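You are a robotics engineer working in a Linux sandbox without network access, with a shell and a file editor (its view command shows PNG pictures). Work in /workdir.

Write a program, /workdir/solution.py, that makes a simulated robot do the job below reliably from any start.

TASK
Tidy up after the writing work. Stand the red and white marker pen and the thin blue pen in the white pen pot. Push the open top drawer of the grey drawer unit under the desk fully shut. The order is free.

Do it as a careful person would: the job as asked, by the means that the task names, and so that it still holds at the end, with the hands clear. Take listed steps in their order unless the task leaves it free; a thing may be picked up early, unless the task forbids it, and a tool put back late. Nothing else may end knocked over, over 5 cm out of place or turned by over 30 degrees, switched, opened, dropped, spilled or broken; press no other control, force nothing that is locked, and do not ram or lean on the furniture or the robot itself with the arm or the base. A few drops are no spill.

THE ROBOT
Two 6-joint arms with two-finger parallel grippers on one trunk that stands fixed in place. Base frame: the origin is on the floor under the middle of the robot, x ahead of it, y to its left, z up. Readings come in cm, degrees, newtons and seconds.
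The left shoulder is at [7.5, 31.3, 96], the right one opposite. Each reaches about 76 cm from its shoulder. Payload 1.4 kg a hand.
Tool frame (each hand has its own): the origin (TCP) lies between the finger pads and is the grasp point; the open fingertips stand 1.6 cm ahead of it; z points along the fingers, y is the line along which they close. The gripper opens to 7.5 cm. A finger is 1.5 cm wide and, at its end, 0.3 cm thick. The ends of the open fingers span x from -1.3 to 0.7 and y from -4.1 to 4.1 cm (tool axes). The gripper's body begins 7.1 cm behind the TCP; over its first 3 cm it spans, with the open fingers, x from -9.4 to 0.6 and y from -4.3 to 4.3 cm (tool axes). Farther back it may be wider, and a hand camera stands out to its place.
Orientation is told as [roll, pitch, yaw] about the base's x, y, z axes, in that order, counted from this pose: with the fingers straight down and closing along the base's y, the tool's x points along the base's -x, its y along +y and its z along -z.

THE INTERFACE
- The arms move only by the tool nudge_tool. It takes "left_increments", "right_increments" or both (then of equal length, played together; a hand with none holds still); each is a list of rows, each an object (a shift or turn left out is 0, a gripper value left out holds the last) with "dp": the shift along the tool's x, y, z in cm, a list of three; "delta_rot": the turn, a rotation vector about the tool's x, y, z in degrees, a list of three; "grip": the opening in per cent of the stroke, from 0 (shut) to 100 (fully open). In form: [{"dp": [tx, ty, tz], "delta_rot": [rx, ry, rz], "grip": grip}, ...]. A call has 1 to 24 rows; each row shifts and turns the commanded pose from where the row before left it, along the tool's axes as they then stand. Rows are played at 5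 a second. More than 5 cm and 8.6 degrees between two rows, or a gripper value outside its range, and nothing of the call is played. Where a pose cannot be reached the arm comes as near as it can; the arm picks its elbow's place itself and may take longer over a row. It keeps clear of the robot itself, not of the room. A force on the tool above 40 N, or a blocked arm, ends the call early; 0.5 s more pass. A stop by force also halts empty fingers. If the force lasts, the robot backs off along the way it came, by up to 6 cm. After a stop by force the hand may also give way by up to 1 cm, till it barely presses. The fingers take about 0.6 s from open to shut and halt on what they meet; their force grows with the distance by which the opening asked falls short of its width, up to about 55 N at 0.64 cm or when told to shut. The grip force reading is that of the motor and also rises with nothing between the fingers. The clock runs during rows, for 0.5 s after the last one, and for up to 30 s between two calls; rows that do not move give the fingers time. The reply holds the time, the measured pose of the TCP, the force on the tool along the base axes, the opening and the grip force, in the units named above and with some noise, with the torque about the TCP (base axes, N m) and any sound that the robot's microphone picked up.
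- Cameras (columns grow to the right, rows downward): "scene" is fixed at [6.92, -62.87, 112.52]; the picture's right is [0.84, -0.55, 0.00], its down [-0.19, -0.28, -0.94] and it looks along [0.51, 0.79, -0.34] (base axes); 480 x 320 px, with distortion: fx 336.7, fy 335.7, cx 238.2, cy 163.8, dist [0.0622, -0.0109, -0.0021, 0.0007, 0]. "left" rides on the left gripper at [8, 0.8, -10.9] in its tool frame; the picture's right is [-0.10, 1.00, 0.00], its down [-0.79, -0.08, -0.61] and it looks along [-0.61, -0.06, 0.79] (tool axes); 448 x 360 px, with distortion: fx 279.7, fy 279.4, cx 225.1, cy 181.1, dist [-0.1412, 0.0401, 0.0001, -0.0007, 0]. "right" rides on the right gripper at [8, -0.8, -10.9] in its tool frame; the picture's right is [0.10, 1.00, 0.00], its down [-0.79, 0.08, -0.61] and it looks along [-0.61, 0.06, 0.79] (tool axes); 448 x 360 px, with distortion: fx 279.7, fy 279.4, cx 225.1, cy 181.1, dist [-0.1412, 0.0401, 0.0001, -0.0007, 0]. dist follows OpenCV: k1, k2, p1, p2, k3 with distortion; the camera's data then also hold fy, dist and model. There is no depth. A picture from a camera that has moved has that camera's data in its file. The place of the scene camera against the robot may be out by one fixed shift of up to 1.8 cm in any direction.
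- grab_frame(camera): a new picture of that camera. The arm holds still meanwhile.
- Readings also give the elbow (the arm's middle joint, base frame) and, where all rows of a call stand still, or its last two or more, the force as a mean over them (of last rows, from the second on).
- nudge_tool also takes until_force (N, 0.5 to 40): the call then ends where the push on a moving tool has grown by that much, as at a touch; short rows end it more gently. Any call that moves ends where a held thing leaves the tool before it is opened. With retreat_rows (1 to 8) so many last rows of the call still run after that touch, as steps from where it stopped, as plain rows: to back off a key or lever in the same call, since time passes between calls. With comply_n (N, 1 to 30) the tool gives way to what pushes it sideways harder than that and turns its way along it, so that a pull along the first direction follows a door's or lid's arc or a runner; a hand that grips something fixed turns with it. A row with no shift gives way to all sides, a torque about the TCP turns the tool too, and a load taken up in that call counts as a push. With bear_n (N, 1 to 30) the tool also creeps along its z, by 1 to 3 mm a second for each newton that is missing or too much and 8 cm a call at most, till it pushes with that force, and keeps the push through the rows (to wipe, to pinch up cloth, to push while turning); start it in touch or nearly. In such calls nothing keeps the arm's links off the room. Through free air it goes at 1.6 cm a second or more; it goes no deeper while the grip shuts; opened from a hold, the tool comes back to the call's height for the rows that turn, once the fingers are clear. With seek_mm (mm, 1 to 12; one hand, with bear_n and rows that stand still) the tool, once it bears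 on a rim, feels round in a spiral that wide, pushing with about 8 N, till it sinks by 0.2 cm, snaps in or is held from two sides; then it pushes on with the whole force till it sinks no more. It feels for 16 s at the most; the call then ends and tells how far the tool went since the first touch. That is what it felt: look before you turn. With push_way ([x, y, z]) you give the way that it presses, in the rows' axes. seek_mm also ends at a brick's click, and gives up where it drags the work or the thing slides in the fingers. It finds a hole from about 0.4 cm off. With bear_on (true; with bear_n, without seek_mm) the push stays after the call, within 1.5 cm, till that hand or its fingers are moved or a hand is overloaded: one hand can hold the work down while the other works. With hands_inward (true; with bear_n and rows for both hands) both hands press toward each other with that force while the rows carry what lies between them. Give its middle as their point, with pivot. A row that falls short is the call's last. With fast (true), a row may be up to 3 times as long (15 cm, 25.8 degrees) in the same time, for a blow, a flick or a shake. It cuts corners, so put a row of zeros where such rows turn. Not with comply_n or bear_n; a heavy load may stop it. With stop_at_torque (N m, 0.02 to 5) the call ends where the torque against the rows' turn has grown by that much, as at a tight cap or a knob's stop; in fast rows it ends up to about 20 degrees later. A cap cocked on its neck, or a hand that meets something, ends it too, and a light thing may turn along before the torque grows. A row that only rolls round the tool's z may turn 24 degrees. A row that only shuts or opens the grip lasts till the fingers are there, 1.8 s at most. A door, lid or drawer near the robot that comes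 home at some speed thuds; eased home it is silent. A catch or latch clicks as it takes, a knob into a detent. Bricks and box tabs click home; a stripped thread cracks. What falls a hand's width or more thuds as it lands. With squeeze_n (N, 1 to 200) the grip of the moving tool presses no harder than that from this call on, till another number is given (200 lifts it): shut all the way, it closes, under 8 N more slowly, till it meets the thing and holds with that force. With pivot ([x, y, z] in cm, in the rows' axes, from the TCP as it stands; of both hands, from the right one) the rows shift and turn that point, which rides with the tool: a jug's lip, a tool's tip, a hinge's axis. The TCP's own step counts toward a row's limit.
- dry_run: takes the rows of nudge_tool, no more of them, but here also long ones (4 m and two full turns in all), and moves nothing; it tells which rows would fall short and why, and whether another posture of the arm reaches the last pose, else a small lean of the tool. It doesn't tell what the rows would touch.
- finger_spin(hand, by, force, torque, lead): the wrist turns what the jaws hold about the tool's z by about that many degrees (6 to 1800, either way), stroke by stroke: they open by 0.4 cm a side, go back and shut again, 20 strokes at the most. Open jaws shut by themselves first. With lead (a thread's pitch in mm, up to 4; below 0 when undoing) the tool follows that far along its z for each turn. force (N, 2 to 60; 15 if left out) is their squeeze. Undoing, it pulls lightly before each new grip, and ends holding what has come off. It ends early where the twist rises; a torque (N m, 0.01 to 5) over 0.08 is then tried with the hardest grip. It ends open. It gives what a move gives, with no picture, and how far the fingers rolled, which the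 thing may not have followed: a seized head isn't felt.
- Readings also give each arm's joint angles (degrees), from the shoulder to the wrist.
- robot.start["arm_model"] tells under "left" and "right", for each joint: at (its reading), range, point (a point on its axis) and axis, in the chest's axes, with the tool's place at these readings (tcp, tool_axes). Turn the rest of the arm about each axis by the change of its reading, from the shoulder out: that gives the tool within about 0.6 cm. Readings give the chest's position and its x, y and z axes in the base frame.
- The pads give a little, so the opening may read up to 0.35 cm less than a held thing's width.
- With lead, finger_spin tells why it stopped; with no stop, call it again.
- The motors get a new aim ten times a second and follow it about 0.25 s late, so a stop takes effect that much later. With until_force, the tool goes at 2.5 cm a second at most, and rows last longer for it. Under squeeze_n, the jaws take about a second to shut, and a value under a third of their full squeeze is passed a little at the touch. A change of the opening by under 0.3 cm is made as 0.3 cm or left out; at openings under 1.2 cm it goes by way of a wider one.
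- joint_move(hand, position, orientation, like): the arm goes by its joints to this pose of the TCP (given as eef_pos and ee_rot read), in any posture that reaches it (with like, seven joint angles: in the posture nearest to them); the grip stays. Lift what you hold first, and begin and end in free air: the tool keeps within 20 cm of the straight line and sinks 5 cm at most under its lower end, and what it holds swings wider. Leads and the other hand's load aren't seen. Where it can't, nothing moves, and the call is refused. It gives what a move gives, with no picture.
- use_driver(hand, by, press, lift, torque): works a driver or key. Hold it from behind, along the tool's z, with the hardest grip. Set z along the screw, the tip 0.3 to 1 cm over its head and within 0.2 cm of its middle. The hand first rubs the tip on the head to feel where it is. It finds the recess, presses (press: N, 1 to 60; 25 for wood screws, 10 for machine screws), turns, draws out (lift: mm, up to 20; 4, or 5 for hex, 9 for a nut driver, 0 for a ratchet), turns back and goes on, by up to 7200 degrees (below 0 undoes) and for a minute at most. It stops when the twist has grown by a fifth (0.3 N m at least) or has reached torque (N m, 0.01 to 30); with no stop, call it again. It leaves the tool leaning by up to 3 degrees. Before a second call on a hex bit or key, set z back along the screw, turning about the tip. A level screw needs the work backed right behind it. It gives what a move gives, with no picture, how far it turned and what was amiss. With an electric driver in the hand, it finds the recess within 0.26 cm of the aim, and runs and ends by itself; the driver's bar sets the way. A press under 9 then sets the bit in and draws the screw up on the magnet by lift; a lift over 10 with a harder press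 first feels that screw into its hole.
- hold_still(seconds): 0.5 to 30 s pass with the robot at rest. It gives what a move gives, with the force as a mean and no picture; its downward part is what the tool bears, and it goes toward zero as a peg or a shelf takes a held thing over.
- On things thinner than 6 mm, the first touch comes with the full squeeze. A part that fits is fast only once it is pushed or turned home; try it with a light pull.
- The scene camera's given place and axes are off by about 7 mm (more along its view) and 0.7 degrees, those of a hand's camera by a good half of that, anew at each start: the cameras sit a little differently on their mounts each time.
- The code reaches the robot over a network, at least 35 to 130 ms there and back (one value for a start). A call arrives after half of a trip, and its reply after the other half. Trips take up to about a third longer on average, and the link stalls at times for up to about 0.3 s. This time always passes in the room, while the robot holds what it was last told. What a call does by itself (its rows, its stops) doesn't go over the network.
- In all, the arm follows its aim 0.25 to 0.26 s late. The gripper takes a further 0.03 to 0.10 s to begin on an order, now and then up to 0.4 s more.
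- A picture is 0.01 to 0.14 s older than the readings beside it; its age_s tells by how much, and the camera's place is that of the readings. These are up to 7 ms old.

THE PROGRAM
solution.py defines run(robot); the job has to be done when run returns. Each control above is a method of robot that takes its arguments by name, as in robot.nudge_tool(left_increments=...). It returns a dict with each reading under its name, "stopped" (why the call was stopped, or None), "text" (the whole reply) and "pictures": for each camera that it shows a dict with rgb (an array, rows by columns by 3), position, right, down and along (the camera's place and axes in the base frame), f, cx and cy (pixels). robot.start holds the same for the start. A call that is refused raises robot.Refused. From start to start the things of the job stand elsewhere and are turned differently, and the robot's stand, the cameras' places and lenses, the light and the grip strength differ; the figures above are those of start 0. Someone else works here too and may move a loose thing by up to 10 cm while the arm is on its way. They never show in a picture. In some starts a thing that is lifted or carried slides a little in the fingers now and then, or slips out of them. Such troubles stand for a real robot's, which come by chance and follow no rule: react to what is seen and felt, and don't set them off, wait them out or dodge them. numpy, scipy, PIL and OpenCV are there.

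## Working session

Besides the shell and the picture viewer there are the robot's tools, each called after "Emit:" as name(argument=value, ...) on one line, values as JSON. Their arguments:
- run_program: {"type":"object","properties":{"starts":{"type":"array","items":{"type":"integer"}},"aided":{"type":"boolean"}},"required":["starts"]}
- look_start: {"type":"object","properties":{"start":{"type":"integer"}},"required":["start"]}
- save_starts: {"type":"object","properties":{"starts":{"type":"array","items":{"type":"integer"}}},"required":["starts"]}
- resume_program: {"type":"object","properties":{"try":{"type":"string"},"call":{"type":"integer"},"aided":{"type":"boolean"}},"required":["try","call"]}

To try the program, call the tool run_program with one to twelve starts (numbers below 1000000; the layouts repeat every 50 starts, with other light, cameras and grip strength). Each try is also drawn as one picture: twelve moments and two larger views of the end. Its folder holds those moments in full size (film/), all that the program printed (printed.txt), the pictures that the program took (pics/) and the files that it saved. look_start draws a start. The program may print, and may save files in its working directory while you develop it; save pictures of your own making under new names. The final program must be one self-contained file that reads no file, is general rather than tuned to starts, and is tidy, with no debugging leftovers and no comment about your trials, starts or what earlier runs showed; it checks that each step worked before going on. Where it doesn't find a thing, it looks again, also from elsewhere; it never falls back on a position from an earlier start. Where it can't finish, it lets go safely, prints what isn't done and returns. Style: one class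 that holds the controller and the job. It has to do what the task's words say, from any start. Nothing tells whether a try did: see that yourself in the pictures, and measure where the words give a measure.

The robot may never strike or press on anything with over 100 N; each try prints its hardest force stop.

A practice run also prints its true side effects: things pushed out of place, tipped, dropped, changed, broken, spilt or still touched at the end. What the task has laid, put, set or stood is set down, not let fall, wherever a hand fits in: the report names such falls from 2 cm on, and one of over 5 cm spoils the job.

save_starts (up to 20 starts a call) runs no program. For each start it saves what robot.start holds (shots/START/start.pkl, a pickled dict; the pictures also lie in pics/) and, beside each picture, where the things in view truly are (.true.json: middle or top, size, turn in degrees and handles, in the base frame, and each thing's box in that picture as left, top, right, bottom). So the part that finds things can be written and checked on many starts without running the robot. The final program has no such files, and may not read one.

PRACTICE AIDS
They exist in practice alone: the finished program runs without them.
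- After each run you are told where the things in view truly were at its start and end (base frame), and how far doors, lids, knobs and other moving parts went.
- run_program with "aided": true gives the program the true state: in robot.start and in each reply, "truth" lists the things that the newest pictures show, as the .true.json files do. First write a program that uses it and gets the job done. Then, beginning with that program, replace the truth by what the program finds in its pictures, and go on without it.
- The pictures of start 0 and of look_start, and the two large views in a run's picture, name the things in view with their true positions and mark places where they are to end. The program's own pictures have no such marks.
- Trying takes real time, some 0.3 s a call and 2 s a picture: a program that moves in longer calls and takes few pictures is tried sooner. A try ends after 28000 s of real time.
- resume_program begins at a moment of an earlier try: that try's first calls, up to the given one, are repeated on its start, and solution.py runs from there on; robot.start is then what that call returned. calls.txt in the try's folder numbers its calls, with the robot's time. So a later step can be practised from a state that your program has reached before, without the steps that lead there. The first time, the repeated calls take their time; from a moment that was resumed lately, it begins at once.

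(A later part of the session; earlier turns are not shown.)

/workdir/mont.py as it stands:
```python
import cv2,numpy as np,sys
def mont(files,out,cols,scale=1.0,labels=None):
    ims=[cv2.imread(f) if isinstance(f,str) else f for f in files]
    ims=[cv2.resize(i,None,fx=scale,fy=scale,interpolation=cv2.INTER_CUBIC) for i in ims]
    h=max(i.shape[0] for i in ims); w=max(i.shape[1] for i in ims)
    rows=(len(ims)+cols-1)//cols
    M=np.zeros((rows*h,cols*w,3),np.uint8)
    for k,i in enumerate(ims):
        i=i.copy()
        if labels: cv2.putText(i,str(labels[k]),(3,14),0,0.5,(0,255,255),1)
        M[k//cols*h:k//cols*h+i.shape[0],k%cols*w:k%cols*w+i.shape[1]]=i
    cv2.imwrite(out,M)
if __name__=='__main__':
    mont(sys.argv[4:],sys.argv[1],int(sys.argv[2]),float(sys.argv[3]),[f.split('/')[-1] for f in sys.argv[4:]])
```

```bash
cd /workdir && cat src/c_plan.py
```

```text
    # ------------------------------------------------------------------ planning

    def pen_axes(self):
        """Middle and direction of each pen that lies on the desk or stands in the pot."""
        lying = {name: (place[:3] + PENS[name].radius * UP, self.level(place[3])) for name, place in self.lying.items()}
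        return {**lying, **self.standing}

    def drawer_distance(self, points):
        local = points - self.drawer
        return np.minimum(self.box_distance(local, (0, -FRONT_HALF_WIDTH, -60), (100, FRONT_HALF_WIDTH, 0)),
                          self.box_distance(local, (-HANDLE_DEPTH, -HANDLE_HALF_WIDTH, -7), (0, HANDLE_HALF_WIDTH, -4)))

    def obstacles(self, points):
        """Distances of points from everything that is known of the room, by name."""
        room = {"robot": np.minimum(*(self.box_distance(points, *box) for box in ROBOT_BOXES)),
                "desk": self.box_distance(points, (self.edge, -200, self.desk - DESK_THICKNESS), (200, 200, self.desk)),
                "clutter": self.box_distance(points, (self.edge + CLEAR_DEPTH, -200, self.desk),
                                             (200, 200, self.desk + CLUTTER_HEIGHT))}
        if self.drawer is not None:
            room["drawer"] = self.drawer_distance(points)
        if self.pot is not None:
            local = points - self.pot
            beyond = np.stack([np.hypot(local[..., 0], local[..., 1]) - POT_RADIUS, local[..., 2] - POT_HEIGHT])
            room["pot"] = np.hypot(*np.maximum(beyond, 0)) + np.minimum(beyond.max(0), 0)
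        for name, (middle, direction) in self.pen_axes().items():
            reach = (PENS[name].half - PENS[name].radius) * direction
            room[name] = self.segment_distance(points, middle - reach, middle + reach) - PENS[name].radius
        return room

    def arm_distance(self, hand, points, postures):
        """Distances of points from an arm in any of these postures."""
        centres, radii = self.spheres(hand, np.atleast_2d(postures), STROKE / 2)
        coarse = np.r_[FINGER_SPHERES - 10, FINGER_SPHERES + 7, FINGER_SPHERES + 13, len(radii) - 12:len(radii)]
        centres, radii = centres[:, coarse].reshape(-1, 3), np.tile(np.maximum(radii[coarse], 3.5), len(centres))
        squares = (points ** 2).sum(-1)[..., None] - 2 * points @ centres.T + (centres ** 2).sum(1)
        return (np.sqrt(np.maximum(squares, 0)) - radii).min(-1)

    def pen_spheres(self, hand, joints, held):
        """Centres of spheres along the free part of a held pen."""
        tcp, axes = self.forward(hand, joints)
        along = np.linspace(0.5, 2 * PENS[held.name].half - 0.5, 7)[:, None]
        return tcp[..., None, :] + (held.tip - along * held.way) @ np.swapaxes(axes, -1, -2)

    def clearance(self, hand, joints, gap, without=(), on_desk=False):
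        """The least distance of the arm from the room in each posture; on_desk lets the fingers touch the desk."""
        centres, radii = self.spheres(hand, joints, gap)
        room = self.obstacles(centres)
        if on_desk:
            room["desk"][..., :FINGER_SPHERES] = np.inf
        return np.min([(distances - radii).min(-1) for name, distances in room.items() if name not in without], 0)

    @staticmethod
    def lacking(value, wanted, least):
        """The cost of a value that falls short of what is wanted; below the least it is endless."""
        return np.where(value < least, np.inf, (np.maximum(wanted - value, 0) / (wanted - least)) ** 2)

    def rate(self, hand, joints, clearance_cost):
        """Costs of rows of postures, by their reach and by clearance_cost(the rows that are in reach)."""
        cost = self.lacking(self.joint_margin(hand, joints).min(1), 4, 0)
        cost += self.lacking(joints[..., 2].min(1), JOINT_LOW[2] + 16, JOINT_LOW[2] - 2)
        reached = np.isfinite(cost)
        if reached.any():
            cost[reached] += clearance_cost(joints[reached])
        return cost

    def plan_path(self, hand, goal):
        """A clear way to these joint angles, as waypoints, or None."""
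        start, other = self.joints(hand), OTHER[hand]
        held = self.held if self.held and self.held.hand == hand else None

        def room_along(joints):
            centres, radii = self.spheres(hand, joints, self.gap(hand))
            room = np.minimum(self.clearance(hand, joints, self.gap(hand)),
                              (self.arm_distance(other, centres, self.joints(other)) - radii).min(-1) - 1)
            if held:
                centres = self.pen_spheres(hand, joints, held)
                around = self.obstacles(centres)
                around["arm"] = self.arm_distance(other, centres, self.joints(other))
                around["edge"] = centres[..., 3:4, 0] - self.edge + 1
                room = np.min([room] + [values.min(-1) - 0.9 for values in around.values()], 0)
            return room

        ends = np.minimum(room_along(np.array([start, goal])), 3.0) - 0.3
        shares, best = np.linspace(0, 1, 14)[:, None], None
        for count, scatter in ((1, 0), (150, 10), (250, 18), (400, 25), (400, 25)):
            noise = self.random.normal(0, scatter, (count, 1, 6)) + self.random.normal(0, scatter / 2, (count, 2, 6))
            noise *= self.random.uniform(0.2, 1, (count, 1, 1))
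            steps = np.sort(self.random.uniform(0, 1, (count, 2, 1)), 1) if scatter else np.array([[[1 / 3], [2 / 3]]])
            vias = np.clip(start + steps * (goal - start) + noise, JOINT_LOW + self.joint_error[hand],
                           JOINT_HIGH + self.joint_error[hand])
            corners = np.concatenate([np.tile(start, (count, 1, 1)), vias, np.tile(goal, (count, 1, 1))], 1)
            joints = (corners[:, :-1, None] + shares * np.diff(corners, axis=1)[:, :, None]).reshape(count, -1, 6)
            tcp = self.forward(hand, joints)[0]
            wanted = np.minimum(3.0, np.minimum(ends[0] + 0.2 * np.linalg.norm(tcp - tcp[:, :1], axis=-1),
                                                ends[1] + 0.2 * np.linalg.norm(tcp - tcp[:, -1:], axis=-1)))
            lack = np.maximum(wanted - room_along(joints), 0).max(1)
            cost = 200 * lack + np.linalg.norm(np.diff(corners, axis=1), axis=-1).sum(1)
            if best is None or cost.min() < best[0]:
                best = cost.min(), lack[cost.argmin()], corners[cost.argmin()]
            if best[1] < 0.2:
                break
        return best[2][1:] if best[1] < 1.2 else None

    def plan_view(self, hand, targets, steepness, busy, across=None):
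        """Postures from which the hand's camera sees the targets, the best first.

        They keep clear of the other arm's busy postures, and the first of these hides no target.
        The camera looks down by about the given steepness, and along the direction across if it can.
        """
        middle, other, (camera, lens) = np.mean(targets, 0), OTHER[hand], self.mount[hand]
        axes = Rotation.from_quat(self.random.standard_normal((60000, 4))).as_matrix()
        aims = self.unit(self.random.uniform((-0.55, -0.5, 1), (0.55, -0.2, 1), (len(axes), 3)))
        eyes = middle - self.random.uniform(22, 52, (len(axes), 1)) * np.einsum("nij,nj->ni", axes @ lens, aims)
        joints = self.inverse(hand, eyes - axes @ camera, axes)
        joints = np.vstack([self.joints(hand), joints[(self.joint_margin(hand, joints) > 1) & (eyes[:, 2] > middle[2])]])
        tcp, axes = self.forward(hand, joints)
        eyes, sight = tcp + axes @ camera, self.unit(middle - tcp - axes @ camera)
        local = (targets - eyes[:, None]) @ axes @ lens
        across_view, down_view = np.abs(local[..., 0]), local[..., 1]
        beyond = np.max([across_view - 0.68 * local[..., 2], -down_view - 0.56 * local[..., 2],
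                         down_view + 0.26 * local[..., 2] - 0.6 * np.maximum(across_view - 0.1 * local[..., 2], 0)], 0)
        cost = np.clip(beyond, 0, 6).sum(1) * 2 + np.linalg.norm(middle - eyes, axis=1) / 10
        cost += ((np.degrees(np.arcsin(-sight[:, 2])) - steepness) / 12) ** 2
        moved = np.linalg.norm(joints - joints[0], axis=1)
        cost += moved / 150 + 1.5 * (moved > 0)
        if across is not None:
            cost += 4 * (1 - np.abs(self.unit(sight * (1, 1, 0)) @ across))
        centres, radii = self.spheres(hand, joints, 0)
        cost += 3 * self.lacking(self.clearance(hand, joints, 0), 8, 3)
        cost += 3 * self.lacking((self.arm_distance(other, centres, [*busy, self.joints(other)]) - radii).min(-1), 12, 5)
        cost += 3 * self.lacking(centres[:, :, 2].min(1) - self.desk - POT_HEIGHT, 6, 3)
        cost += 3 * self.lacking(45 - np.abs(centres[:, :, 1]).max(1), 0, -6)
        centres, radii = (values[FINGER_SPHERES:] for values in self.spheres(other, busy[0], STROKE / 2))
        for target in targets:
            miss = (self.segment_distance(centres, eyes[:, None], target) - radii).min(1)
            cost += np.clip(2 - miss, 0, 3)
        order = np.argsort(cost)[:4]
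        return joints[order[np.isfinite(cost[order])]]

    def grip_poses(self, name, places, grips):
        """The tool's ways from pinching a lying pen, fingertips on the desk, up to hovering; and its axes.

        A grip is (end of the pen, side, tilt, bank about the pen, skew against it).
        """
        pen = PENS[name]
        end, side, tilt, bank, skew = grips.T[..., None]
        free, tilt = -end * self.level(places[..., 3]), np.radians(tilt)
        x, z = side * (free * np.cos(tilt) + UP * np.sin(tilt)), free * np.sin(tilt) - UP * np.cos(tilt)
        axes = self.turn(skew * UP) @ self.turn(bank * free) @ np.stack([x, np.cross(z, x), z], -1)
        corners = 0.85 * np.abs(axes[:, 2, 0]) + (pen.radius + 0.3) * np.abs(axes[:, 2, 1])
        beyond = (corners - pen.radius) / axes[:, 2, 2]
        pinch = places[..., :3] + pen.radius * UP - (pen.half - pen.grip_in) * free
        tcp = pinch + beyond[:, None] * axes[..., 2] - axes @ FINGERTIP
        back = self.unit(UP - axes[:, 2:, 1] * axes[..., 1])
        hover = HOVER * back + 4 * side * free
        return tcp[:, None] + np.stack([0 * back, 2.7 * back, 4.2 * back, 2.1 * back + hover / 2, hover], 1), axes

    def rate_grips(self, hand, name, places, grips):
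        """The cost of each grip on a pen that lies at these places."""
        way, axes = self.grip_poses(name, places, grips)
        gap = 2 * PENS[name].radius + OPENING
        cost = self.rate(hand, self.inverse(hand, way, axes[:, None]), lambda joints: 8 * self.lacking(
            self.clearance(hand, joints, gap, without=[name], on_desk=True).min(1), 2.5, 0.3))
        _, _, tilt, bank, skew = grips.T
        cost += (np.maximum(np.abs(tilt) - 15, 0) / 25) ** 2
        return cost + 4 * (bank / PENS[name].bank) ** 2 + (skew / 10) ** 2

    @staticmethod
    def hold_of(hand, name, end, side, tilt):
        """Where a pen sits in the tool's frame after a grip: its free tip, and the way toward that tip."""
        pen, tilt = PENS[name], np.radians(tilt)
        way = np.array([side * np.cos(tilt), 0, np.sin(tilt)])
        pinch = FINGERTIP - (pen.radius - 0.85 * abs(np.sin(tilt))) / np.cos(tilt) * UP
        return SimpleNamespace(hand=hand, name=name, end=end, grip=(end, side, np.degrees(tilt)), way=way,
                               tip=pinch + (2 * pen.half - pen.grip_in) * way)

    def entry_axes(self, entries):
        """The direction from a pen's tip to its top, for each entry."""
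        lean = np.radians(entries[:, 2:3])
        return UP * np.cos(lean) + self.level(entries[:, 3]) * np.sin(lean)

    def entry_tips(self, entries, depths):
        """Where a pen's tip is at these depths below the rim, for entries (x, y off the middle, lean, its azimuth)."""
        drift = self.level(entries[:, 3]) * np.tan(np.radians(entries[:, 2:3])) / 2
        mouth = self.pot + np.column_stack([entries[:, :2], np.full(len(entries), POT_HEIGHT)])
        return mouth[:, None] - depths[..., None] * UP - np.maximum(depths, 0)[..., None] * drift[:, None]

    def plan_entries(self, name):
        """Entries of a pen by lean and by offset, and their costs by the room left to the wall and the other pen.

        The first pen should lean away from the robot, so that it comes to rest out of the second one's way.
        """
        leans = [(0, 0)] + list(itertools.product((7, 14, 20), range(0, 360, 30)))
        offsets = np.vstack([np.zeros((1, 3))] + [size * self.level(np.arange(0, 360, 30)) for size in (1.0, 1.9)])
        entries = np.array([(*offset[:2], *lean) for lean in leans for offset in offsets])
        tips = self.entry_tips(entries, np.array([0.1, 3, 6, POT_HEIGHT - POT_FLOOR - 1]))
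        shafts = tips[:, :, None] + np.linspace(0, 10.5, 8)[:, None] * self.entry_axes(entries)[:, None, None]
        local = shafts - self.pot
        wall = np.where(local[..., 2] < POT_HEIGHT + 0.5, POT_INSIDE - np.hypot(local[..., 0], local[..., 1]), np.inf)
        wall -= PENS[name].radius
        cost = 3 * self.lacking(wall[:, 0].min(1), 2.5, 0.5) + 2 * self.lacking(wall.min((1, 2)), 1.5, -0.3)
        for other in set(self.standing) - {name}:
            apart = self.obstacles(shafts)[other].min((1, 2)) - PENS[name].radius
            cost += 4 * self.lacking(np.maximum(apart, -1), 1, -1)
        if set(PENS) - set(self.standing) - {name}:
            cost += 2 * (entries[:, 2] < 10) + 0.8 * (1 - self.level(entries[:, 3])[:, 0])
        return entries.reshape(len(leans), -1, 4), (cost + (entries[:, 2] / 14) ** 2).reshape(len(leans), -1)

    def rate_insertions(self, held, entries, spins, shorts, others):
        """Costs, postures and poses that bring a held pen from over the rim to the floor, or short of it."""
        down = -self.entry_axes(entries)
        closing = self.unit(np.cross(self.level(spins), down))
        axes = (np.stack([down, closing, np.cross(down, closing)], -1)
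                @ np.array([held.way, (0, 1, 0), np.cross(held.way, (0, 1, 0))]))
        depths = np.stack(np.broadcast_arrays(-2.5, 3.0, POT_HEIGHT - POT_FLOOR - shorts), -1)
        tcp = self.entry_tips(entries, depths) - (axes @ held.tip)[:, None]
        joints = self.inverse(held.hand, tcp, axes[:, None])

        def crowding(rows):
            centres, radii = self.spheres(held.hand, rows, 2 * PENS[held.name].radius + OPENING / 2)
            room = {name: (apart - radii).min((1, 2)) for name, apart in self.obstacles(centres).items()}
            hard = np.min([apart for name, apart in room.items() if name not in self.standing], 0)
            return 5 * self.lacking(hard, 1.5, -0.3) + sum(3 * np.maximum(1.2 - room[name], 0) ** 2 for name in others)

        return 1.5 * shorts + self.rate(held.hand, joints, crowding), joints, tcp, axes

    def plan_insertion(self, held, choice, near=None):
        """The best way to stand a held pen in the pot; with near, one that begins close to that posture.

        The best leans for each spin of the hand about the pen are found first, and then their offsets.
        """
        entries, costs = choice
        spins, leans, shorts = self.grid(np.arange(0, 360, 10.0), np.arange(len(entries)), np.array([0, 1.4]))
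        cost = self.rate_insertions(held, entries[leans, costs.argmin(1)[leans]], spins, shorts, ())[0]
        cost = (cost + costs.min(1)[leans]).reshape(-1, 2 * len(entries))
        rows = (np.argsort(cost, 1)[:, :3] + cost.shape[1] * np.arange(len(cost))[:, None]).ravel()
        rows = np.append(rows[np.isfinite(cost.ravel()[rows])], cost.argmin())
        rows, offsets = self.grid(rows, np.arange(entries.shape[1]))
        cost, joints, tcp, axes = self.rate_insertions(held, entries[leans[rows], offsets], spins[rows], shorts[rows],
                                                       self.standing)
        cost += costs[leans[rows], offsets]
        for failed in self.failed["pot", held.name]:
            cost += 5 * np.exp(-np.linalg.norm(tcp[:, 1] - failed, axis=1) / 1.5)
        best = (cost + (0 if near is None else np.linalg.norm(joints[:, 0] - near, axis=1) / 25)).argmin()
        return SimpleNamespace(cost=cost[best], joints=joints[best], tcp=tcp[best], axes=axes[best],
                               short=shorts[rows[best]])

    def insertion_costs(self, name):
        """What it costs to stand a pen in the pot from each hold of each hand."""
        entries = self.plan_entries(name)
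        return {(hand, *hold): self.plan_insertion(self.hold_of(hand, name, 1, *hold), entries).cost
                for hand in HANDS for hold in HOLDS}

    def plan_grip(self, name):
        """The best hand and grip for a lying pen, and how awkward that grip is (endless if there is none).

        A grip from which the pen cannot well be stood in the pot counts as one that lays it down anew.
        """
        onward = self.insertion_costs(name)
        relay = min(min(onward.values()), 50) + RELAY_COST
        banks = np.linspace(-1.6, 1.6, 17) * PENS[name].bank
        grips = np.array([(end, *hold, bank, skew) for end in (-1, 1) for hold in HOLDS for bank in banks
                          for skew in (0, -10, 10, -20, 20)], float)
        awkward = np.array([self.rate_grips(hand, name, self.lying[name], grips)
                            + sum(3 * np.exp(-np.abs(grips - grip).sum(1) / 15) for grip in self.failed[hand, name])
                            for hand in HANDS])
        costs = awkward + [[min(onward[hand, side, tilt], relay) for _, side, tilt, _, _ in grips] for hand in HANDS]
        hand, grip = np.unravel_index(costs.argmin(), costs.shape)
        return HANDS[hand], grips[grip], awkward[hand, grip]

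    def plan_rake(self, name):
        """A hand and its poses that draw a far pen toward the robot with shut fingers, or None.

        The poses are those over the place behind the pen, on the desk there, and at the stroke's end.
        """
        middle, direction = self.pen_axes()[name]
        turn, pitch, roll = self.grid(np.arange(-20, 21, 10.0), np.arange(0, 61, 3.0), np.array([-90, 90]))
        plans = []
        for hand in HANDS:
            away = np.cross(direction, UP) * np.sign(np.cross(direction, UP) @ (middle - self.base[hand]))
            if away @ self.unit((middle - self.base[hand]) * (1, 1, 0)) < 0.6:
                continue
            angles = np.column_stack([np.degrees(np.arctan2(away[1], away[0])) + turn, 180 - pitch, roll])
            axes = Rotation.from_euler("ZYZ", angles, degrees=True).as_matrix()
            behind = middle - PENS[name].radius * UP + (2.5 * PENS[name].radius + 1.2) * away
            tips = behind + np.array([4 * UP - 2 * away, 0.2 * UP, 0.2 * UP - RAKE * away])
            tcp = tips - (axes @ FINGERTIP)[:, None]
            cost = (pitch / 20) ** 2 + (turn / 15) ** 2 + self.rate(
                hand, self.inverse(hand, tcp, axes[:, None]),
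                lambda rows: 8 * self.lacking(self.clearance(hand, rows, 0, [name], on_desk=True).min(1), 2.5, 0.3))
            if np.isfinite(cost.min()) and self.obstacles(middle - RAKE * away + np.outer((-1, 0, 1), direction)
                                                           * PENS[name].half)["pot"].min() > 2:
                plans.append((cost.min(), hand, tcp[cost.argmin()], axes[cost.argmin()]))
        if not plans or middle[0] < self.edge + RAKE + 6:
            return None
        return min(plans, key=lambda plan: plan[0])[1:]

    def plan_relay(self):
        """Where to lay the held pen so that a new grip can stand it in the pot: cost, place and grip, or None."""
        held, pen = self.held, PENS[self.held.name]
        x, y, azimuth = self.grid(self.edge + np.arange(6, 21, 2.5), np.arange(-36, 37, 6.0), np.arange(0, 360, 15.0))
        places = np.column_stack([x, y, np.full(len(x), self.desk), azimuth])
        shafts = places[:, None, :3] + np.linspace(-1, 1, 5)[:, None] * pen.half * self.level(azimuth)[:, None]
        room = self.obstacles(shafts + 0.1 * UP)
        apart = np.min([values.min(1) for name, values in room.items() if name != "desk"], 0)
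        cost = 2 * self.lacking(apart, 8, 3.5) + 2 * self.lacking(shafts[..., 0].min(1) - self.edge, 7, 2.5)
        cost += np.linalg.norm(places[:, :2] - self.pose(held.hand)[0][:2], axis=1) / 20
        grips = np.array([(*held.grip, bank, 0) for bank in np.linspace(-0.6, 0.6, 5) * pen.bank])
        laying = np.array([self.rate_grips(held.hand, held.name, places, np.tile(grip, (len(places), 1)))
                           for grip in grips])
        cost += laying.min(0) / 2
        keep, regrip = np.argsort(cost)[:500], np.zeros(500)
        if self.pot is not None:
            onward = self.insertion_costs(held.name)
            regrip = np.min([onward[hand, side, tilt] + self.rate_grips(
                hand, held.name, places[keep], np.tile((end, side, tilt, bank * pen.bank, 0), (len(keep), 1)))
                for hand, side, tilt in sorted(onward, key=onward.get)[:6]
                for end in (-1, 1) for bank in (-0.4, 0, 0.4)], 0)
        best = (cost[keep] + np.minimum(regrip, 100)).argmin()
        if not np.isfinite(cost[keep[best]]):
            return None
        return SimpleNamespace(cost=cost[keep[best]] + regrip[best], place=places[keep[best]],
                               grip=grips[laying[:, keep[best]].argmin()])

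    def rate_pushes(self, hand, pushes, shifts):
        """The costs and the postures of pushes that move the drawer's face through these shifts.

        A push is (yaw, pitch and roll at first, the same at last, length of that turn, place on the face).
        """
        first, last, length, aside, below = np.split(pushes, (3, 6, 7, 8), 1)
        angles = first[:, None] + np.minimum((shifts - shifts[0]) / length, 1)[..., None] * (last - first)[:, None]
        axes = Rotation.from_euler("ZYZ", (angles * (1, -1, 1) + (0, 180, 0)).reshape(-1, 3), degrees=True)
        axes = axes.as_matrix().reshape(len(pushes), -1, 3, 3)
        tips = self.drawer + np.stack(np.broadcast_arrays(shifts, aside, -below), -1)
        joints = self.inverse(hand, tips - axes @ FINGERTIP, axes)

        def crowding(rows):
            centres, radii = self.spheres(hand, rows, 0)
            drawer = self.drawer_distance(centres - np.outer(np.maximum(shifts, 0), (1, 0, 0))[:, None]) - radii
            return (8 * self.lacking(self.clearance(hand, rows, 0, without=["drawer"]).min(1), 5, 0)
                    + 3 * self.lacking(drawer[..., FINGER_SPHERES:].min((1, 2)), 4, 0.5)
                    + 12 * self.lacking(drawer[..., TIP_SPHERES:FINGER_SPHERES].min((1, 2)), 0.8, -3))

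        turning = np.linalg.norm(last - first, axis=1) / 60
        return self.rate(hand, joints, crowding) + turning + 4 * (1 - axes[:, -1, 0, 2]), joints

    def plan_push(self):
        """A hand, and its postures that push the drawer's face beside the handle from open to beyond shut."""
        for lead, beyond in ((4, 4), (3, 2.5), (2, 1.5), (1, 0.5)):
            shifts, plans = np.linspace(-lead, self.drawer_home - self.drawer[0] + beyond, 13), []
            for hand, side in itertools.product(HANDS, (-1, 1)):
                low, high = np.sort([(-50, -10, -100, -35, 55, -100, 18, side * (HANDLE_HALF_WIDTH + 3.5), 3.5),
                                     (50, 65, 100, 35, 85, 100, 37, side * (FRONT_HALF_WIDTH - 4), 8)], 0)
                pushes = self.random.uniform(low, high, (2500, len(low)))
                for scatter in (0.12, 0.06, 0.03):
                    costs, joints = self.rate_pushes(hand, pushes, shifts)
                    plans.append((costs.min(), hand, joints[costs.argmin()]))
                    parents = np.repeat(pushes[np.argsort(costs)[:6]], 60, 0)
                    pushes = np.clip(self.random.normal(parents, scatter * (high - low)), low, high)
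            for cost, hand, joints in sorted(plans, key=lambda plan: plan[0])[:5]:
                if np.isfinite(cost) and self.plan_path(hand, joints[0]) is not None:
                    return hand, joints
        return None
```

```bash
cd /workdir && cat src/d_job.py
```

```text
    # ------------------------------------------------------------------ moving

    def send(self, hand, rows, **options):
        """Play rows on one arm. Returns why they were cut short, or None."""
        for first in range(0, len(rows), 24):
            self.reading = self.robot.nudge_tool(**{f"{hand}_increments": rows[first:first + 24]}, **options)
            reason = self.reading["stopped"] or ("a pose was out of reach" if "short" in self.reading["text"] else None)
            if reason:
                self.accept_pose(hand)
                self.adrift.add(hand)
                return reason
        return None

    def accept_pose(self, hand):
        """Count further moves from where the arm stands."""
        self.command[hand], self.aim[hand], self.trim[hand] = self.read_pose(hand), self.joints(hand), np.zeros(6)

    def anchor(self, hand):
        """After a stop the arm's commanded pose is not known: command it to be just where it is."""
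        self.accept_pose(hand)
        with contextlib.suppress(self.robot.Refused):
            self.reading = self.robot.joint_move(hand=hand, position=self.reading[f"{hand}_eef_pos"],
                                                 orientation=self.reading[f"{hand}_ee_rot"],
                                                 like=self.reading[f"{hand}_joint angles"])
            self.adrift.discard(hand)

    def follow(self, hand, waypoints, pace=1.0, grip=None, **options):
        """Move through true joint angles. Returns why the move was cut short, or None."""
        corners = np.vstack([self.inverse(hand, *self.command[hand]),
                             np.atleast_2d(waypoints) - self.joint_error[hand] + self.trim[hand]])
        corners[1:] = np.clip(corners[1:], JOINT_LOW - 3, JOINT_HIGH + 3)
        shares = np.linspace(0, 1, 40, endpoint=False)[:, None]
        joints = np.vstack([start + shares * (end - start) for start, end in zip(corners, corners[1:])] + [corners[-1]])

        def steps(tcp, axes):
            return (np.einsum("nji,nj->ni", axes[:-1], np.diff(tcp, axis=0)),
                    Rotation.from_matrix(np.swapaxes(axes[:-1], 1, 2) @ axes[1:]).as_rotvec(degrees=True))

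        shifts, turns = steps(*self.forward(hand, joints))
        effort = np.max([np.linalg.norm(shifts, axis=1) / 4, np.linalg.norm(turns, axis=1) / 7,
                         np.abs(np.diff(joints, axis=0)).max(1) / 5], 0) / pace + 1e-6
        effort = np.concatenate([[0], np.cumsum(effort)])
        marks = np.linspace(0, effort[-1], int(effort[-1]) + 2)
        tcp, axes = self.forward(hand, np.column_stack([np.interp(marks, effort, column) for column in joints.T]))
        tcp[0], axes[0] = self.command[hand]
        rows = [{"dp": shift.tolist(), "delta_rot": turn.tolist()} for shift, turn in zip(*steps(tcp, axes))]
        if grip is not None:
            rows[0]["grip"] = 100 * grip / STROKE
        self.command[hand], self.aim[hand] = (tcp[-1], axes[-1]), np.atleast_2d(waypoints)[-1]
        return self.send(hand, rows, **options)

    def move(self, hand, waypoints, pace=1.0, grip=None):
        """Move through true joint angles; a stop or a lost pen ends the present step."""
        reason = self.follow(hand, waypoints, pace, grip)
        if self.held and self.gap(self.held.hand) < PENS[self.held.name].radius:
            name, self.held = self.held.name, None
            raise RuntimeError(f"the {name} has left the fingers")
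        if reason:
            raise RuntimeError(f"the {hand} arm was stopped: {reason}")

    def glide(self, hand, tcp, axes=None, pace=0.4):
        """Move the tool along a straight line."""
        start, start_axes = self.forward(hand, self.aim[hand])
        shares = np.linspace(0, 1, 7)[1:, None]
        turn = Rotation.from_matrix(start_axes.T @ (start_axes if axes is None else axes)).as_rotvec(degrees=True)
        self.move(hand, self.inverse(hand, start + shares * (tcp - start), start_axes @ self.turn(shares * turn)), pace)

    def travel(self, hand, goal, grip=None):
        """Go to a posture by a clear way."""
        if hand in self.adrift:
            self.anchor(hand)
        if np.abs(goal - self.joints(hand)).max() < 0.5 and (grip is None or abs(grip - self.gap(hand)) < 0.3):
            return
        for _ in range(3):
            waypoints = self.plan_path(hand, goal)
            if waypoints is not None:
                break
        else:
            raise RuntimeError(f"the {hand} arm finds no clear way")
        self.trim[hand] = np.zeros(6)
        self.move(hand, waypoints, 0.7 if self.held and self.held.hand == hand else 1.0, grip)

    def settle(self, hand):
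        """Make up for the distance by which the soft joints have stopped short of their aim."""
        for _ in range(3):
            missing = np.linalg.norm(self.forward(hand, self.aim[hand])[0] - self.pose(hand)[0])
            if missing < 0.3 or self.joint_margin(hand, self.aim[hand]) < -3:
                return
            self.trim[hand] = np.clip(self.trim[hand] + 0.9 * (self.aim[hand] - self.joints(hand)), -4, 4)
            self.move(hand, self.aim[hand], 0.3)

    def touch_down(self, hand, tcp, depth):
        """Lower the tool to a place and on, by depth at most, until it stalls; then ease the push.

        Returns how far above the place it ends.
        """
        self.glide(hand, tcp, pace=0.2)
        for lower in np.arange(0.6, depth + 0.01, 0.6):
            before = self.pose(hand)[0][2]
            self.glide(hand, tcp - lower * UP, pace=0.15)
            if before - self.pose(hand)[0][2] < 0.2:
                break
        height, aim = self.pose(hand)[0][2], self.forward(hand, self.aim[hand])[0]
        if height - aim[2] > 0.6:
            self.glide(hand, aim + (height - aim[2] - 0.4) * UP, pace=0.15)
        return height - tcp[2]

    def rise(self, hand, height):
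        """Lift the tool straight up; at the end of the arm's reach it also draws back toward the shoulder."""
        tcp, axes = self.forward(hand, self.aim[hand])
        slants = UP + np.linspace(0, 1, 6)[:, None] * self.unit((self.base[hand] - tcp) * (1, 1, 0))
        joints = self.inverse(hand, tcp + np.linspace(0, height, 7)[1:, None, None] * slants, axes)
        within = self.joint_margin(hand, joints) > -2
        way = joints[np.arange(len(joints)), within.argmax(1)][:np.cumprod(within.any(1)).sum()]
        if len(way):
            self.move(hand, way, 0.4)

    def set_fingers(self, hand, *gaps, **options):
        self.send(hand, [{"grip": 100 * min(gap / STROKE, 1)} for gap in gaps], **options)

    def posture(self, hand, angles, scatter=0):
        """A posture of the right arm as true joint angles of either arm, varied by the scatter."""
        angles = angles + self.random.uniform(-scatter, scatter, 6) * (1, 0.3, 0.3, 0.3, 2, 3)
        return angles * MIRROR[hand] + self.joint_error[hand]

    def rest(self, hand):
        self.travel(hand, self.posture(hand, REST))

    def watch(self, hand, targets, steepness, busy=(), across=None):
        """Bring a hand's camera to where it sees the targets, if it can."""
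        busy = busy if len(busy) else [self.joints(OTHER[hand])]
        for posture in self.plan_view(hand, np.array(targets), steepness, busy, across):
            if self.plan_path(hand, posture) is not None:
                self.travel(hand, posture, grip=0)
                return
        self.rest(hand)

    # ------------------------------------------------------------------ looking about

    def survey(self):
        """Look the desk over with both hands, calibrate the arms and find the things."""
        views = []
        for scatter in (0, 4):
            for hand in reversed(HANDS):
                for posture in (DRAWER_VIEW, *DESK_VIEWS):
                    self.move(hand, self.posture(hand, posture, scatter), grip=0)
                    views.append(self.look(hand))
                self.move(hand, self.posture(hand, REST))
            meeting = self.calibrate(views)
            pot = self.find_pot(views, 1.0)
            if pot:
                self.pot, self.desk = pot.place, pot.place[2]
            drawer = self.find_drawer(views[::len(DESK_VIEWS) + 1])
            if meeting > 200 and pot and drawer:
                break
        self.aim = {hand: self.joints(hand) for hand in HANDS}
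        self.edge = self.find_edge(views)
        if drawer:
            self.drawer, self.drawer_home = drawer.place, drawer.place[0] + DRAWER_TRAVEL
        self.find_pens(views)

    def find_pens(self, views):
        """Search the views for the pens whose places are not known."""
        for name in self.missing():
            found = self.find_lying(views, name)
            if found:
                self.lying[name] = found.place

    def missing(self):
        return [name for name in PENS if name not in self.pen_axes() and not (self.held and self.held.name == name)]

    def free_hands(self):
        return [hand for hand in HANDS if not (self.held and self.held.hand == hand)]

    def inspect_pot(self):
        """Look into the pot from above and note which pens stand in it."""
        views = []
        for hand in self.free_hands():
            self.watch(hand, [self.pot + 2 * UP, self.pot + (POT_HEIGHT + 4) * UP], 58)
            views.append(self.look(hand))
        self.track_pot(views)
        self.standing = {}
        self.find_pens(views)
        for name in self.missing() if self.pot is not None else ():
            found = self.find_standing(views, name)
            if found:
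                self.standing[name] = tuple(rows[0] for rows in self.standing_axes(name, found.place[None]))

    def search(self):
        """Look from pose after pose for whatever has gone from its place, and at last into the pot."""
        views = []
        for hand in self.free_hands():
            self.rest(hand)
        for hand in self.free_hands():
            for angles in DESK_VIEWS[::-1]:
                posture = self.posture(hand, angles, 3 * (self.tries["search"] > 1))
                if self.plan_path(hand, posture) is not None:
                    self.travel(hand, posture, grip=0)
                    views.append(self.look(hand))
            self.rest(hand)
            if self.pot is None and views:
                found = self.find_pot(views)
                self.pot = found and found.place
            self.find_pens(views)
            if self.pot is not None and not self.missing():
                return
        if self.pot is not None:
            self.inspect_pot()

    # ------------------------------------------------------------------ the job

    def shut_drawer(self):
        """Push the drawer's face with shut fingers until it goes no farther, and see that it has gone in."""
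        plan = self.plan_push()
        if plan is None:
            raise RuntimeError("the drawer is out of reach")
        hand, postures = plan
        stations = self.forward(hand, postures)[0][:, 0]
        self.travel(hand, postures[0], grip=0)
        self.settle(hand)
        self.follow(hand, postures[stations < max(self.drawer_home - 3, stations[0] + 0.1)], 0.25, until_force=PUSH + 5)
        reached, stalls = self.pose(hand)[0][0], 0
        for _ in range(10):
            stopped = self.follow(hand, postures[stations > min(reached + 1, stations[-2])], 0.07,
                                  until_force=PUSH + 6 * stalls)
            stalls = stalls + 1 if self.pose(hand)[0][0] < reached + 0.4 else 0
            reached = max(reached, self.pose(hand)[0][0])
            if stalls == 2:
                break
        tcp, axes = self.pose(hand)
        self.drawer[0] = (tcp + axes @ FINGERTIP)[0]
        self.move(hand, postures[stations <= max(reached - 2, stations[0])][::-1][:6], 0.6)
        self.travel(hand, self.posture(hand, DRAWER_VIEW))
        still_open = self.find_drawer([self.look(hand)])
        if still_open and np.abs(still_open.place - self.drawer)[1:].max() < 3 and still_open.place[0] < self.edge:
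            self.drawer = still_open.place
        self.drawer_shut = stalls == 2 and (stopped or reached < stations[-1] - 1) and self.drawer[0] > self.edge
        self.rest(hand)

    def rake_in(self, name, hand, way, axes):
        """Set the shut fingertips down behind a pen and draw it nearer."""
        busy = self.inverse(hand, way, axes)
        self.watch(OTHER[hand], [self.lying[name][:3], self.pot + POT_HEIGHT * UP], 45, busy)
        self.travel(hand, busy[0], grip=0)
        self.settle(hand)
        del self.lying[name]
        self.touch_down(hand, way[1], 1.8)
        self.glide(hand, self.forward(hand, self.aim[hand])[0] + way[2] - way[1], pace=0.15)
        self.rise(hand, HOVER)

    def pick_up(self, name):
        """Hover over a lying pen, look again, and take it if it still lies as planned."""
        hand, grip, awkward = self.plan_grip(name)
        rake = awkward > RAKE_COST and self.tries["rake", name] < 3 and self.plan_rake(name)
        if rake:
            self.tries["rake", name] += 1
            self.rake_in(name, *rake)
            return
        if not np.isfinite(awkward):
            raise RuntimeError(f"the {name} is out of reach")
        planned, pot, width = self.lying[name], self.pot, 2 * PENS[name].radius
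        way, axes = (rows[0] for rows in self.grip_poses(name, planned, grip[None]))
        busy = self.inverse(hand, way[[-1, 0]], axes)
        self.watch(OTHER[hand], [pot, pot + POT_HEIGHT * UP], 45, busy)
        self.travel(hand, busy[0], grip=width + OPENING + abs(grip[4]) / 30)

        views = [self.look(hand), self.look(OTHER[hand])]
        self.track_pot(views)
        self.track_lying(views, name)
        if self.pot is None or name not in self.lying:
            return
        place = self.lying[name]
        if (max(np.linalg.norm(place[:2] - planned[:2]), np.linalg.norm(self.pot - pot)) > 2.5
                or np.cos(np.radians(place[3] - planned[3])) < 0.97
                or not np.isfinite(self.rate_grips(hand, name, place, grip[None])[0])):
            return
        way, axes = (rows[0] for rows in self.grip_poses(name, place, grip[None]))
        self.glide(hand, way[2], axes)
        self.glide(hand, way[1])
        self.settle(hand)
        if not self.still_lies(self.look(hand), name) and self.tries["shy", name] < 3:
            self.tries["shy", name] += 1
            raise RuntimeError(f"the {name} is no longer between the fingers")
        self.failed[hand, name].append(grip)
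        if self.touch_down(hand, way[0], 2.4) > 1.5 + OPENING / 2 * abs(axes[2, 1]):
            raise RuntimeError(f"the fingers met something over the {name}")
        self.set_fingers(hand, width + 1.0, width + 1.0)
        if abs(grip[3]) > 10:
            self.set_fingers(hand, width + 0.4, width + 0.4)
            self.glide(hand, self.forward(hand, self.aim[hand])[0] - 1.3 * UP, pace=0.15)
        del self.lying[name]
        for squeeze in (SOFT_GRIP, FIRM_GRIP):
            self.set_fingers(hand, 0, 0, squeeze_n=squeeze)
            if not width - 0.5 < self.gap(hand) < width + 0.7:
                self.set_fingers(hand, self.gap(hand) + 0.8)
                raise RuntimeError(f"the fingers missed the {name}")
        self.held = self.hold_of(hand, name, *grip[:3])
        self.rise(hand, 7)
        self.failed[hand, name].pop()

    def let_go(self):
        """Open the fingers a little and draw them up from the pen."""
        hand, width = self.held.hand, 2 * PENS[self.held.name].radius
        self.held = None
        self.set_fingers(hand, *(width + np.array([0.4, 0.9, 1.5, 1.5, 1.5])))
        self.rise(hand, HOVER)

    def lay_down(self, relay):
        """Lay the held pen on the desk."""
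        hand, name = self.held.hand, self.held.name
        way, axes = (rows[0] for rows in self.grip_poses(name, relay.place, relay.grip[None]))
        busy = self.inverse(hand, way[[-1, 2, 0]], axes)
        self.watch(OTHER[hand], [relay.place[:3]], 50, busy)
        self.travel(hand, busy[1])
        self.settle(hand)
        self.touch_down(hand, way[0], 2.4)
        self.let_go()
        self.lying[name] = relay.place
        self.relays[name] += 1
        self.failed["pot", name].clear()

    def stand_in_pot(self, plan):
        """Bring the held pen over the pot, correct by what the other hand sees, lower it to the floor and let go."""
        held = self.held
        hand, other, failed = held.hand, OTHER[held.hand], self.failed["pot", held.name]
        for _ in range(5):
            targets = [self.pot, self.pot + (POT_HEIGHT + 3) * UP, plan.tcp[0]]
            self.watch(other, targets, 35, plan.joints, plan.axes[:, 1])
            self.travel(hand, plan.joints[0])
            self.settle(hand)
            view = self.look(other)
            self.track_pot([view])
            self.measure_held(view)
            if self.pot is None:
                return
            plan = self.plan_insertion(held, self.plan_entries(held.name), self.joints(hand))
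            if not np.isfinite(plan.cost):
                return
            tcp, axes = self.pose(hand)
            if np.linalg.norm(plan.tcp[0] - tcp) < 2 and np.trace(plan.axes.T @ axes) > 2.9:
                break
        else:
            failed.append(plan.tcp[1])
            raise RuntimeError(f"the {held.name} does not come to rest over the pot")
        self.glide(hand, plan.tcp[0], plan.axes)
        self.glide(hand, plan.tcp[0] - 1.2 * UP)
        self.settle(hand)
        self.glide(hand, plan.tcp[1], pace=0.2)
        if self.pose(hand)[0][2] - plan.tcp[1][2] < 1.8 and self.pot_stays(self.look(other)):
            above = self.touch_down(hand, plan.tcp[2], 0.6 if plan.short else 1.8) + plan.short
            if self.pot_stays(self.look(other)) and above < (2.2, 3.8)[len(failed) > 1]:
                self.let_go()
                self.rest(hand)
                self.inspect_pot()
                return
        failed.append(plan.tcp[1])
        self.glide(hand, plan.tcp[1])
        self.glide(hand, plan.tcp[0])
        raise RuntimeError(f"the {held.name} did not go down into the pot")

    def deliver(self):
        """Stand the held pen in the pot, or lay it down for a better grip."""
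        plan = self.plan_insertion(self.held, self.plan_entries(self.held.name))
        if plan.cost > RELAY_COST * (1 + self.relays[self.held.name]):
            relay = self.plan_relay()
            if relay and (relay.cost + 1 < plan.cost or not np.isfinite(plan.cost)):
                self.lay_down(relay)
                return
        if not np.isfinite(plan.cost):
            raise RuntimeError(f"the {self.held.name} cannot be brought to the pot")
        self.stand_in_pot(plan)

    def back_off(self):
        """Lift whatever hand is low over the desk."""
        for hand in HANDS:
            if self.desk - 2 < self.pose(hand)[0][2] < self.desk + HOVER + (4 if self.held else 0):
                self.rise(hand, 8)

    def next_step(self):
        """Do whatever is next. Returns True when nothing is left that could be done."""
        waiting = [name for name in PENS if name in self.lying and self.tries[name] < MOST_TRIES]
        lost = self.pot is None or (self.missing() and not self.held)
        if not self.drawer_shut and self.drawer is not None and self.tries["drawer"] < 3:
            self.tries["drawer"] += 1
            self.shut_drawer()
        elif lost and self.tries["search"] < (1 if waiting and self.pot is not None else 2):
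            self.tries["search"] += 1
            self.search()
        elif self.pot is not None and self.held:
            self.deliver()
        elif self.pot is not None and waiting:
            name = min(waiting, key=lambda name: self.tries[name] // 4)
            self.tries[name] += 1
            self.tries["search"] = 0
            self.pick_up(name)
        else:
            return True
        return False

    def put_away(self):
        """Lay down a pen that is still held, and bring the hands clear."""
        relay = self.held and self.plan_relay()
        if relay:
            self.lay_down(relay)
        for hand in HANDS:
            self.rest(hand)
        return True

    def persist(self, step, times):
        """Repeat a step, backing off after each setback, until it returns True."""
        for _ in range(times):
            try:
                if step():
                    return
            except (RuntimeError, self.robot.Refused) as setback:
                print(f"Setback: {setback}.")
                with contextlib.suppress(RuntimeError, self.robot.Refused):
                    self.back_off()

    def run(self):
        self.survey()
        self.persist(self.next_step, 40)
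        self.persist(self.put_away, 3)
        undone = [f"the {name} is not seen in the pot" for name in PENS if name not in self.standing]
        undone += [] if self.drawer_shut else ["the drawer is not known to be shut"]
        print(f"Not done: {'; '.join(undone)}." if undone else "Done: both pens stand in the pot, the drawer is shut.")


def run(robot):
    DeskTidier(robot).run()
```

```bash
cd /workdir && cat src/z_dev.py ed.py lg.py; ls runs | tail -50
```

```text
# ---- development tracing
import pickle as _pk, traceback as _tb, copy as _cp
np.set_printoptions(precision=1, suppress=True, linewidth=220)
_LOG = []; _TRACE = []; _print = print
def print(*a):
    t = " ".join(map(str, a)); _TRACE.append(t)
    if t.startswith(("Setback", "Done", "Not done", "Traceback", "EXP")) or "Error" in t: _print(t[:160] if not "Error" in t else t)
_NAMES = {"marker": "marker pen", "blue pen": "pen"}
def _short(v):
    if isinstance(v, SimpleNamespace):
        if hasattr(v, "rgb"): return f"<{v.hand}>"
        return "{" + " ".join(f"{k}={_short(x)}" for k, x in v.__dict__.items() if k not in ("axes", "joints")) + "}"
    if isinstance(v, (list, tuple)): return "(" + ",".join(_short(x) for x in v) + ")" if len(v) < 6 else f"[{len(v)}]"
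    if isinstance(v, np.ndarray): return str(v).replace("\n", "") if v.size < 10 else f"arr{v.shape}"
    if isinstance(v, float): return f"{v:.2f}"
    return str(v)
def _wrap(name, after=None, before=False):
    f = getattr(DeskTidier, name)
    def g(self, *a, **k):
        if before: print(f"[{self.reading['clock']:.0f}] >> {name} {_short([x for x in a if isinstance(x, str)])}")
        r = f(self, *a, **k)
        if after: print(f"   {name}: {after(self, r, *a, **k)}")
        return r
    setattr(DeskTidier, name, g)
def _state(T):
    return _cp.deepcopy({k: v for k, v in T.__dict__.items() if k not in ("robot", "reading", "truth") and not callable(v)})
def _look(self, hand):
    r = self.robot.grab_frame(camera=hand)
    self.truth = {**getattr(self, "truth", {}), **{t["name"]: t for t in r.get("truth", [])}} if isinstance(r.get("truth", []), list) else {t["name"]: t for t in r["truth"]["things"]}
    _LOG.append((hand, r["pictures"][hand], {k: v for k, v in self.reading.items() if k != "pictures"}, _state(self), dict(self.truth)))
    if self.edge is not None: print(f"   look #{len(_LOG) - 1} {hand}")
    return self.make_view(hand, r["pictures"][hand])
DeskTidier.look = _look
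def _tr(T, n):
    t = getattr(T, "truth", {}).get(n)
    return "" if not t else f" TRUE {t['centre']} {t.get('yaw')}"
def _h(T, hand):
    return f"tcp {T.pose(hand)[0]} off {T.pose(hand)[0] - T.forward(hand, T.aim[hand])[0]} F {T.reading[hand + '_contact_force']} gap {T.gap(hand)} gf {T.reading[hand + '_gripper_force']}"
_sip = DeskTidier.stand_in_pot
def _sip2(self, plan):
    print(f"   insertion cost {plan.cost:.1f} short {plan.short} up {-(plan.axes @ self.held.way) * 57} joints {plan.joints[0]}")
    return _sip(self, plan)
DeskTidier.stand_in_pot = _sip2
for _n in ("shut_drawer", "rake_in", "pick_up", "lay_down", "stand_in_pot", "search", "inspect_pot", "let_go"): _wrap(_n, before=True)
_wrap("survey", lambda T, r: f"pot {T.pot}{_tr(T, 'pen pot')} edge {T.edge} drawer {T.drawer} " + " ".join(f"{n} {p}{_tr(T, _NAMES[n])}" for n, p in T.lying.items()))
_wrap("calibrate", lambda T, r, v: f"{r} {T.joint_error['left']} {T.joint_error['right']}")
_wrap("plan_grip", lambda T, r, n: _short(r))
_wrap("find_drawer", lambda T, r, v: _short(r))
_wrap("find_lying", lambda T, r, v, n: f"{n} {len(v)} {_short(r)}")
_wrap("settle", lambda T, r, h: f"trim {T.trim[h]} {_h(T, h)}")
_wrap("plan_relay", lambda T, r: _short(r))
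_wrap("track_pot", lambda T, r, v: f"{T.pot}{_tr(T, 'pen pot')}")
_wrap("track_lying", lambda T, r, v, n: f"{T.lying.get(n)}{_tr(T, _NAMES[n])}")
_wrap("find_standing", lambda T, r, v, n: f"{n} {_short(r)}{_tr(T, _NAMES[n])}")
def _mh(T, r, v):
    tcp, axes = T.pose(T.held.hand); n = T.hold_of(T.held.hand, T.held.name, *T.held.grip)
    return f"{r} dtip {T.held.tip - n.tip} swing {np.degrees(np.arcsin(np.cross(n.way, T.held.way)[1])):.0f} middle {tcp + axes @ (T.held.tip - PENS[T.held.name].half * T.held.way)} up {-(axes @ T.held.way) * 57}{_tr(T, _NAMES[T.held.name])}"
_wrap("measure_held", _mh)
_bp = DeskTidier.best_place
def _bp2(self, judge, start, spread, trust=0.0):
    r = _bp(self, judge, start, spread, trust)
    if "measure_held" in judge.__qualname__ or (spread[0] == 0.6 and len(spread) == 4): print("      ", _short(r))
    return r
DeskTidier.best_place = _bp2
_wrap("still_lies", lambda T, r, v, n: f"{r} {T.lying.get(n)}{_tr(T, _NAMES[n])}")
_wrap("anchor", lambda T, r, h: f"{h} {T.adrift} {_h(T, h)}")
_wrap("touch_down", lambda T, r, h, *a: f"{r:.2f} {_h(T, h)}")
_wrap("set_fingers", lambda T, r, h, *a, **k: _h(T, h))
_send = DeskTidier.send
def _send2(self, hand, rows, **o):
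    r = _send(self, hand, rows, **o)
    if r or "until_force" in o: print(f"   send {hand} {len(rows)} rows {o} -> {r and r[:70]} {_h(self, hand)} joints {self.joints(hand)}")
    return r
DeskTidier.send = _send2
_run = run
def run(robot):
    try: _run(robot)
    except Exception: print(_tb.format_exc()[-1200:])
    finally: _pk.dump(_LOG, open("log.pkl", "wb")); open("trace.txt", "w").write("\n".join(_TRACE))
class Src:
    def __init__(s): s.t={n:open(f'/workdir/src/{n}.py').read() for n in ('a_head','b_see','c_plan','d_job','z_dev')}
    def rep(s,old,new):
        hits=[n for n in s.t if old in s.t[n]]; assert len(hits)==1 and s.t[hits[0]].count(old)==1,(old,hits); s.t[hits[0]]=s.t[hits[0]].replace(old,new)
    def cut(s,start,end,new):
        hits=[n for n in s.t if start in s.t[n]]; assert len(hits)==1 and s.t[hits[0]].count(start)==1,(start,hits); t=s.t[hits[0]]; i=t.index(start); j=t.index(end,i+1) if end else len(t); s.t[hits[0]]=t[:i]+new+t[j:]
    def save(s):
        for n,t in s.t.items(): open(f'/workdir/src/{n}.py','w').write(t)
import sys,pickle,types,numpy as np,cv2,copy
from util import load_start
from mont import mont
np.set_printoptions(precision=2,suppress=True,linewidth=200)
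src=''.join(open(f'src/{n}.py').read() for n in ('a_head','b_see','c_plan','d_job')); M=types.ModuleType('m'); exec(compile(src,'all','exec'),M.__dict__)
def load(run): return pickle.load(open(f'runs/{run}/log.pkl','rb'))
def at(L,i):
    hand,pic,reading,state,truth=L[i]; T=M.DeskTidier.__new__(M.DeskTidier); T.__dict__.update(copy.deepcopy(state)); T.reading=reading
    return T,T.make_view(hand,pic),truth
def over(T,v,extra=()):
    im=v.rgb[...,::-1].copy(); hid=~np.isinf(v.free); e=cv2.Canny(hid.astype(np.uint8)*255,50,100)>0; im[e]=(0,140,255)
    def pl(X,c):
        p,d=T.project(v,np.array(X))
        if d.min()>1: cv2.polylines(im,[np.int32(p+.5)],False,c,1)
    if T.pot is not None:
        r=T.level(np.arange(0,361,15.))*4+T.pot; pl(r,(0,255,0)); pl(r+[0,0,9.8],(0,255,0))
    for n,(m,d) in T.pen_axes().items(): pl([m-M.PENS[n].half*d,m+M.PENS[n].half*d],(0,255,0))
    if T.held:
        p,R=T.pose(T.held.hand); pl([p+R@T.held.tip,p+R@(T.held.tip-2*M.PENS[T.held.name].half*T.held.way)],(0,255,255))
    for X in extra: pl(X,(255,0,255))
    return im
if __name__=='__main__':
    L=load(sys.argv[1]); idx=list(map(int,sys.argv[2:])); mont([over(*at(L,i)[:2]) for i in idx],'v/l.png',min(3,len(idx)),0.75,idx)
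005_start1
005_start11
005_start16
005_start2
005_start29
005_start32
005_start34
006_start1
007_start0
007_start10
007_start16
007_start29
007_start32
007_start4
008_start10
008_start29
009_start10
009_start32
010_start32
011_start0
011_start1
011_start2
011_start29
011_start3
011_start4
012_start0
013_start0
014_start0
015_start10
015_start11
015_start12
015_start5
015_start6
015_start7
015_start8
015_start9
016_start13
016_start14
016_start15
016_start16
016_start17
016_start18
016_start19
016_start20
016_start21
016_start22
016_start23
016_start24
017_start20
018_start20
```

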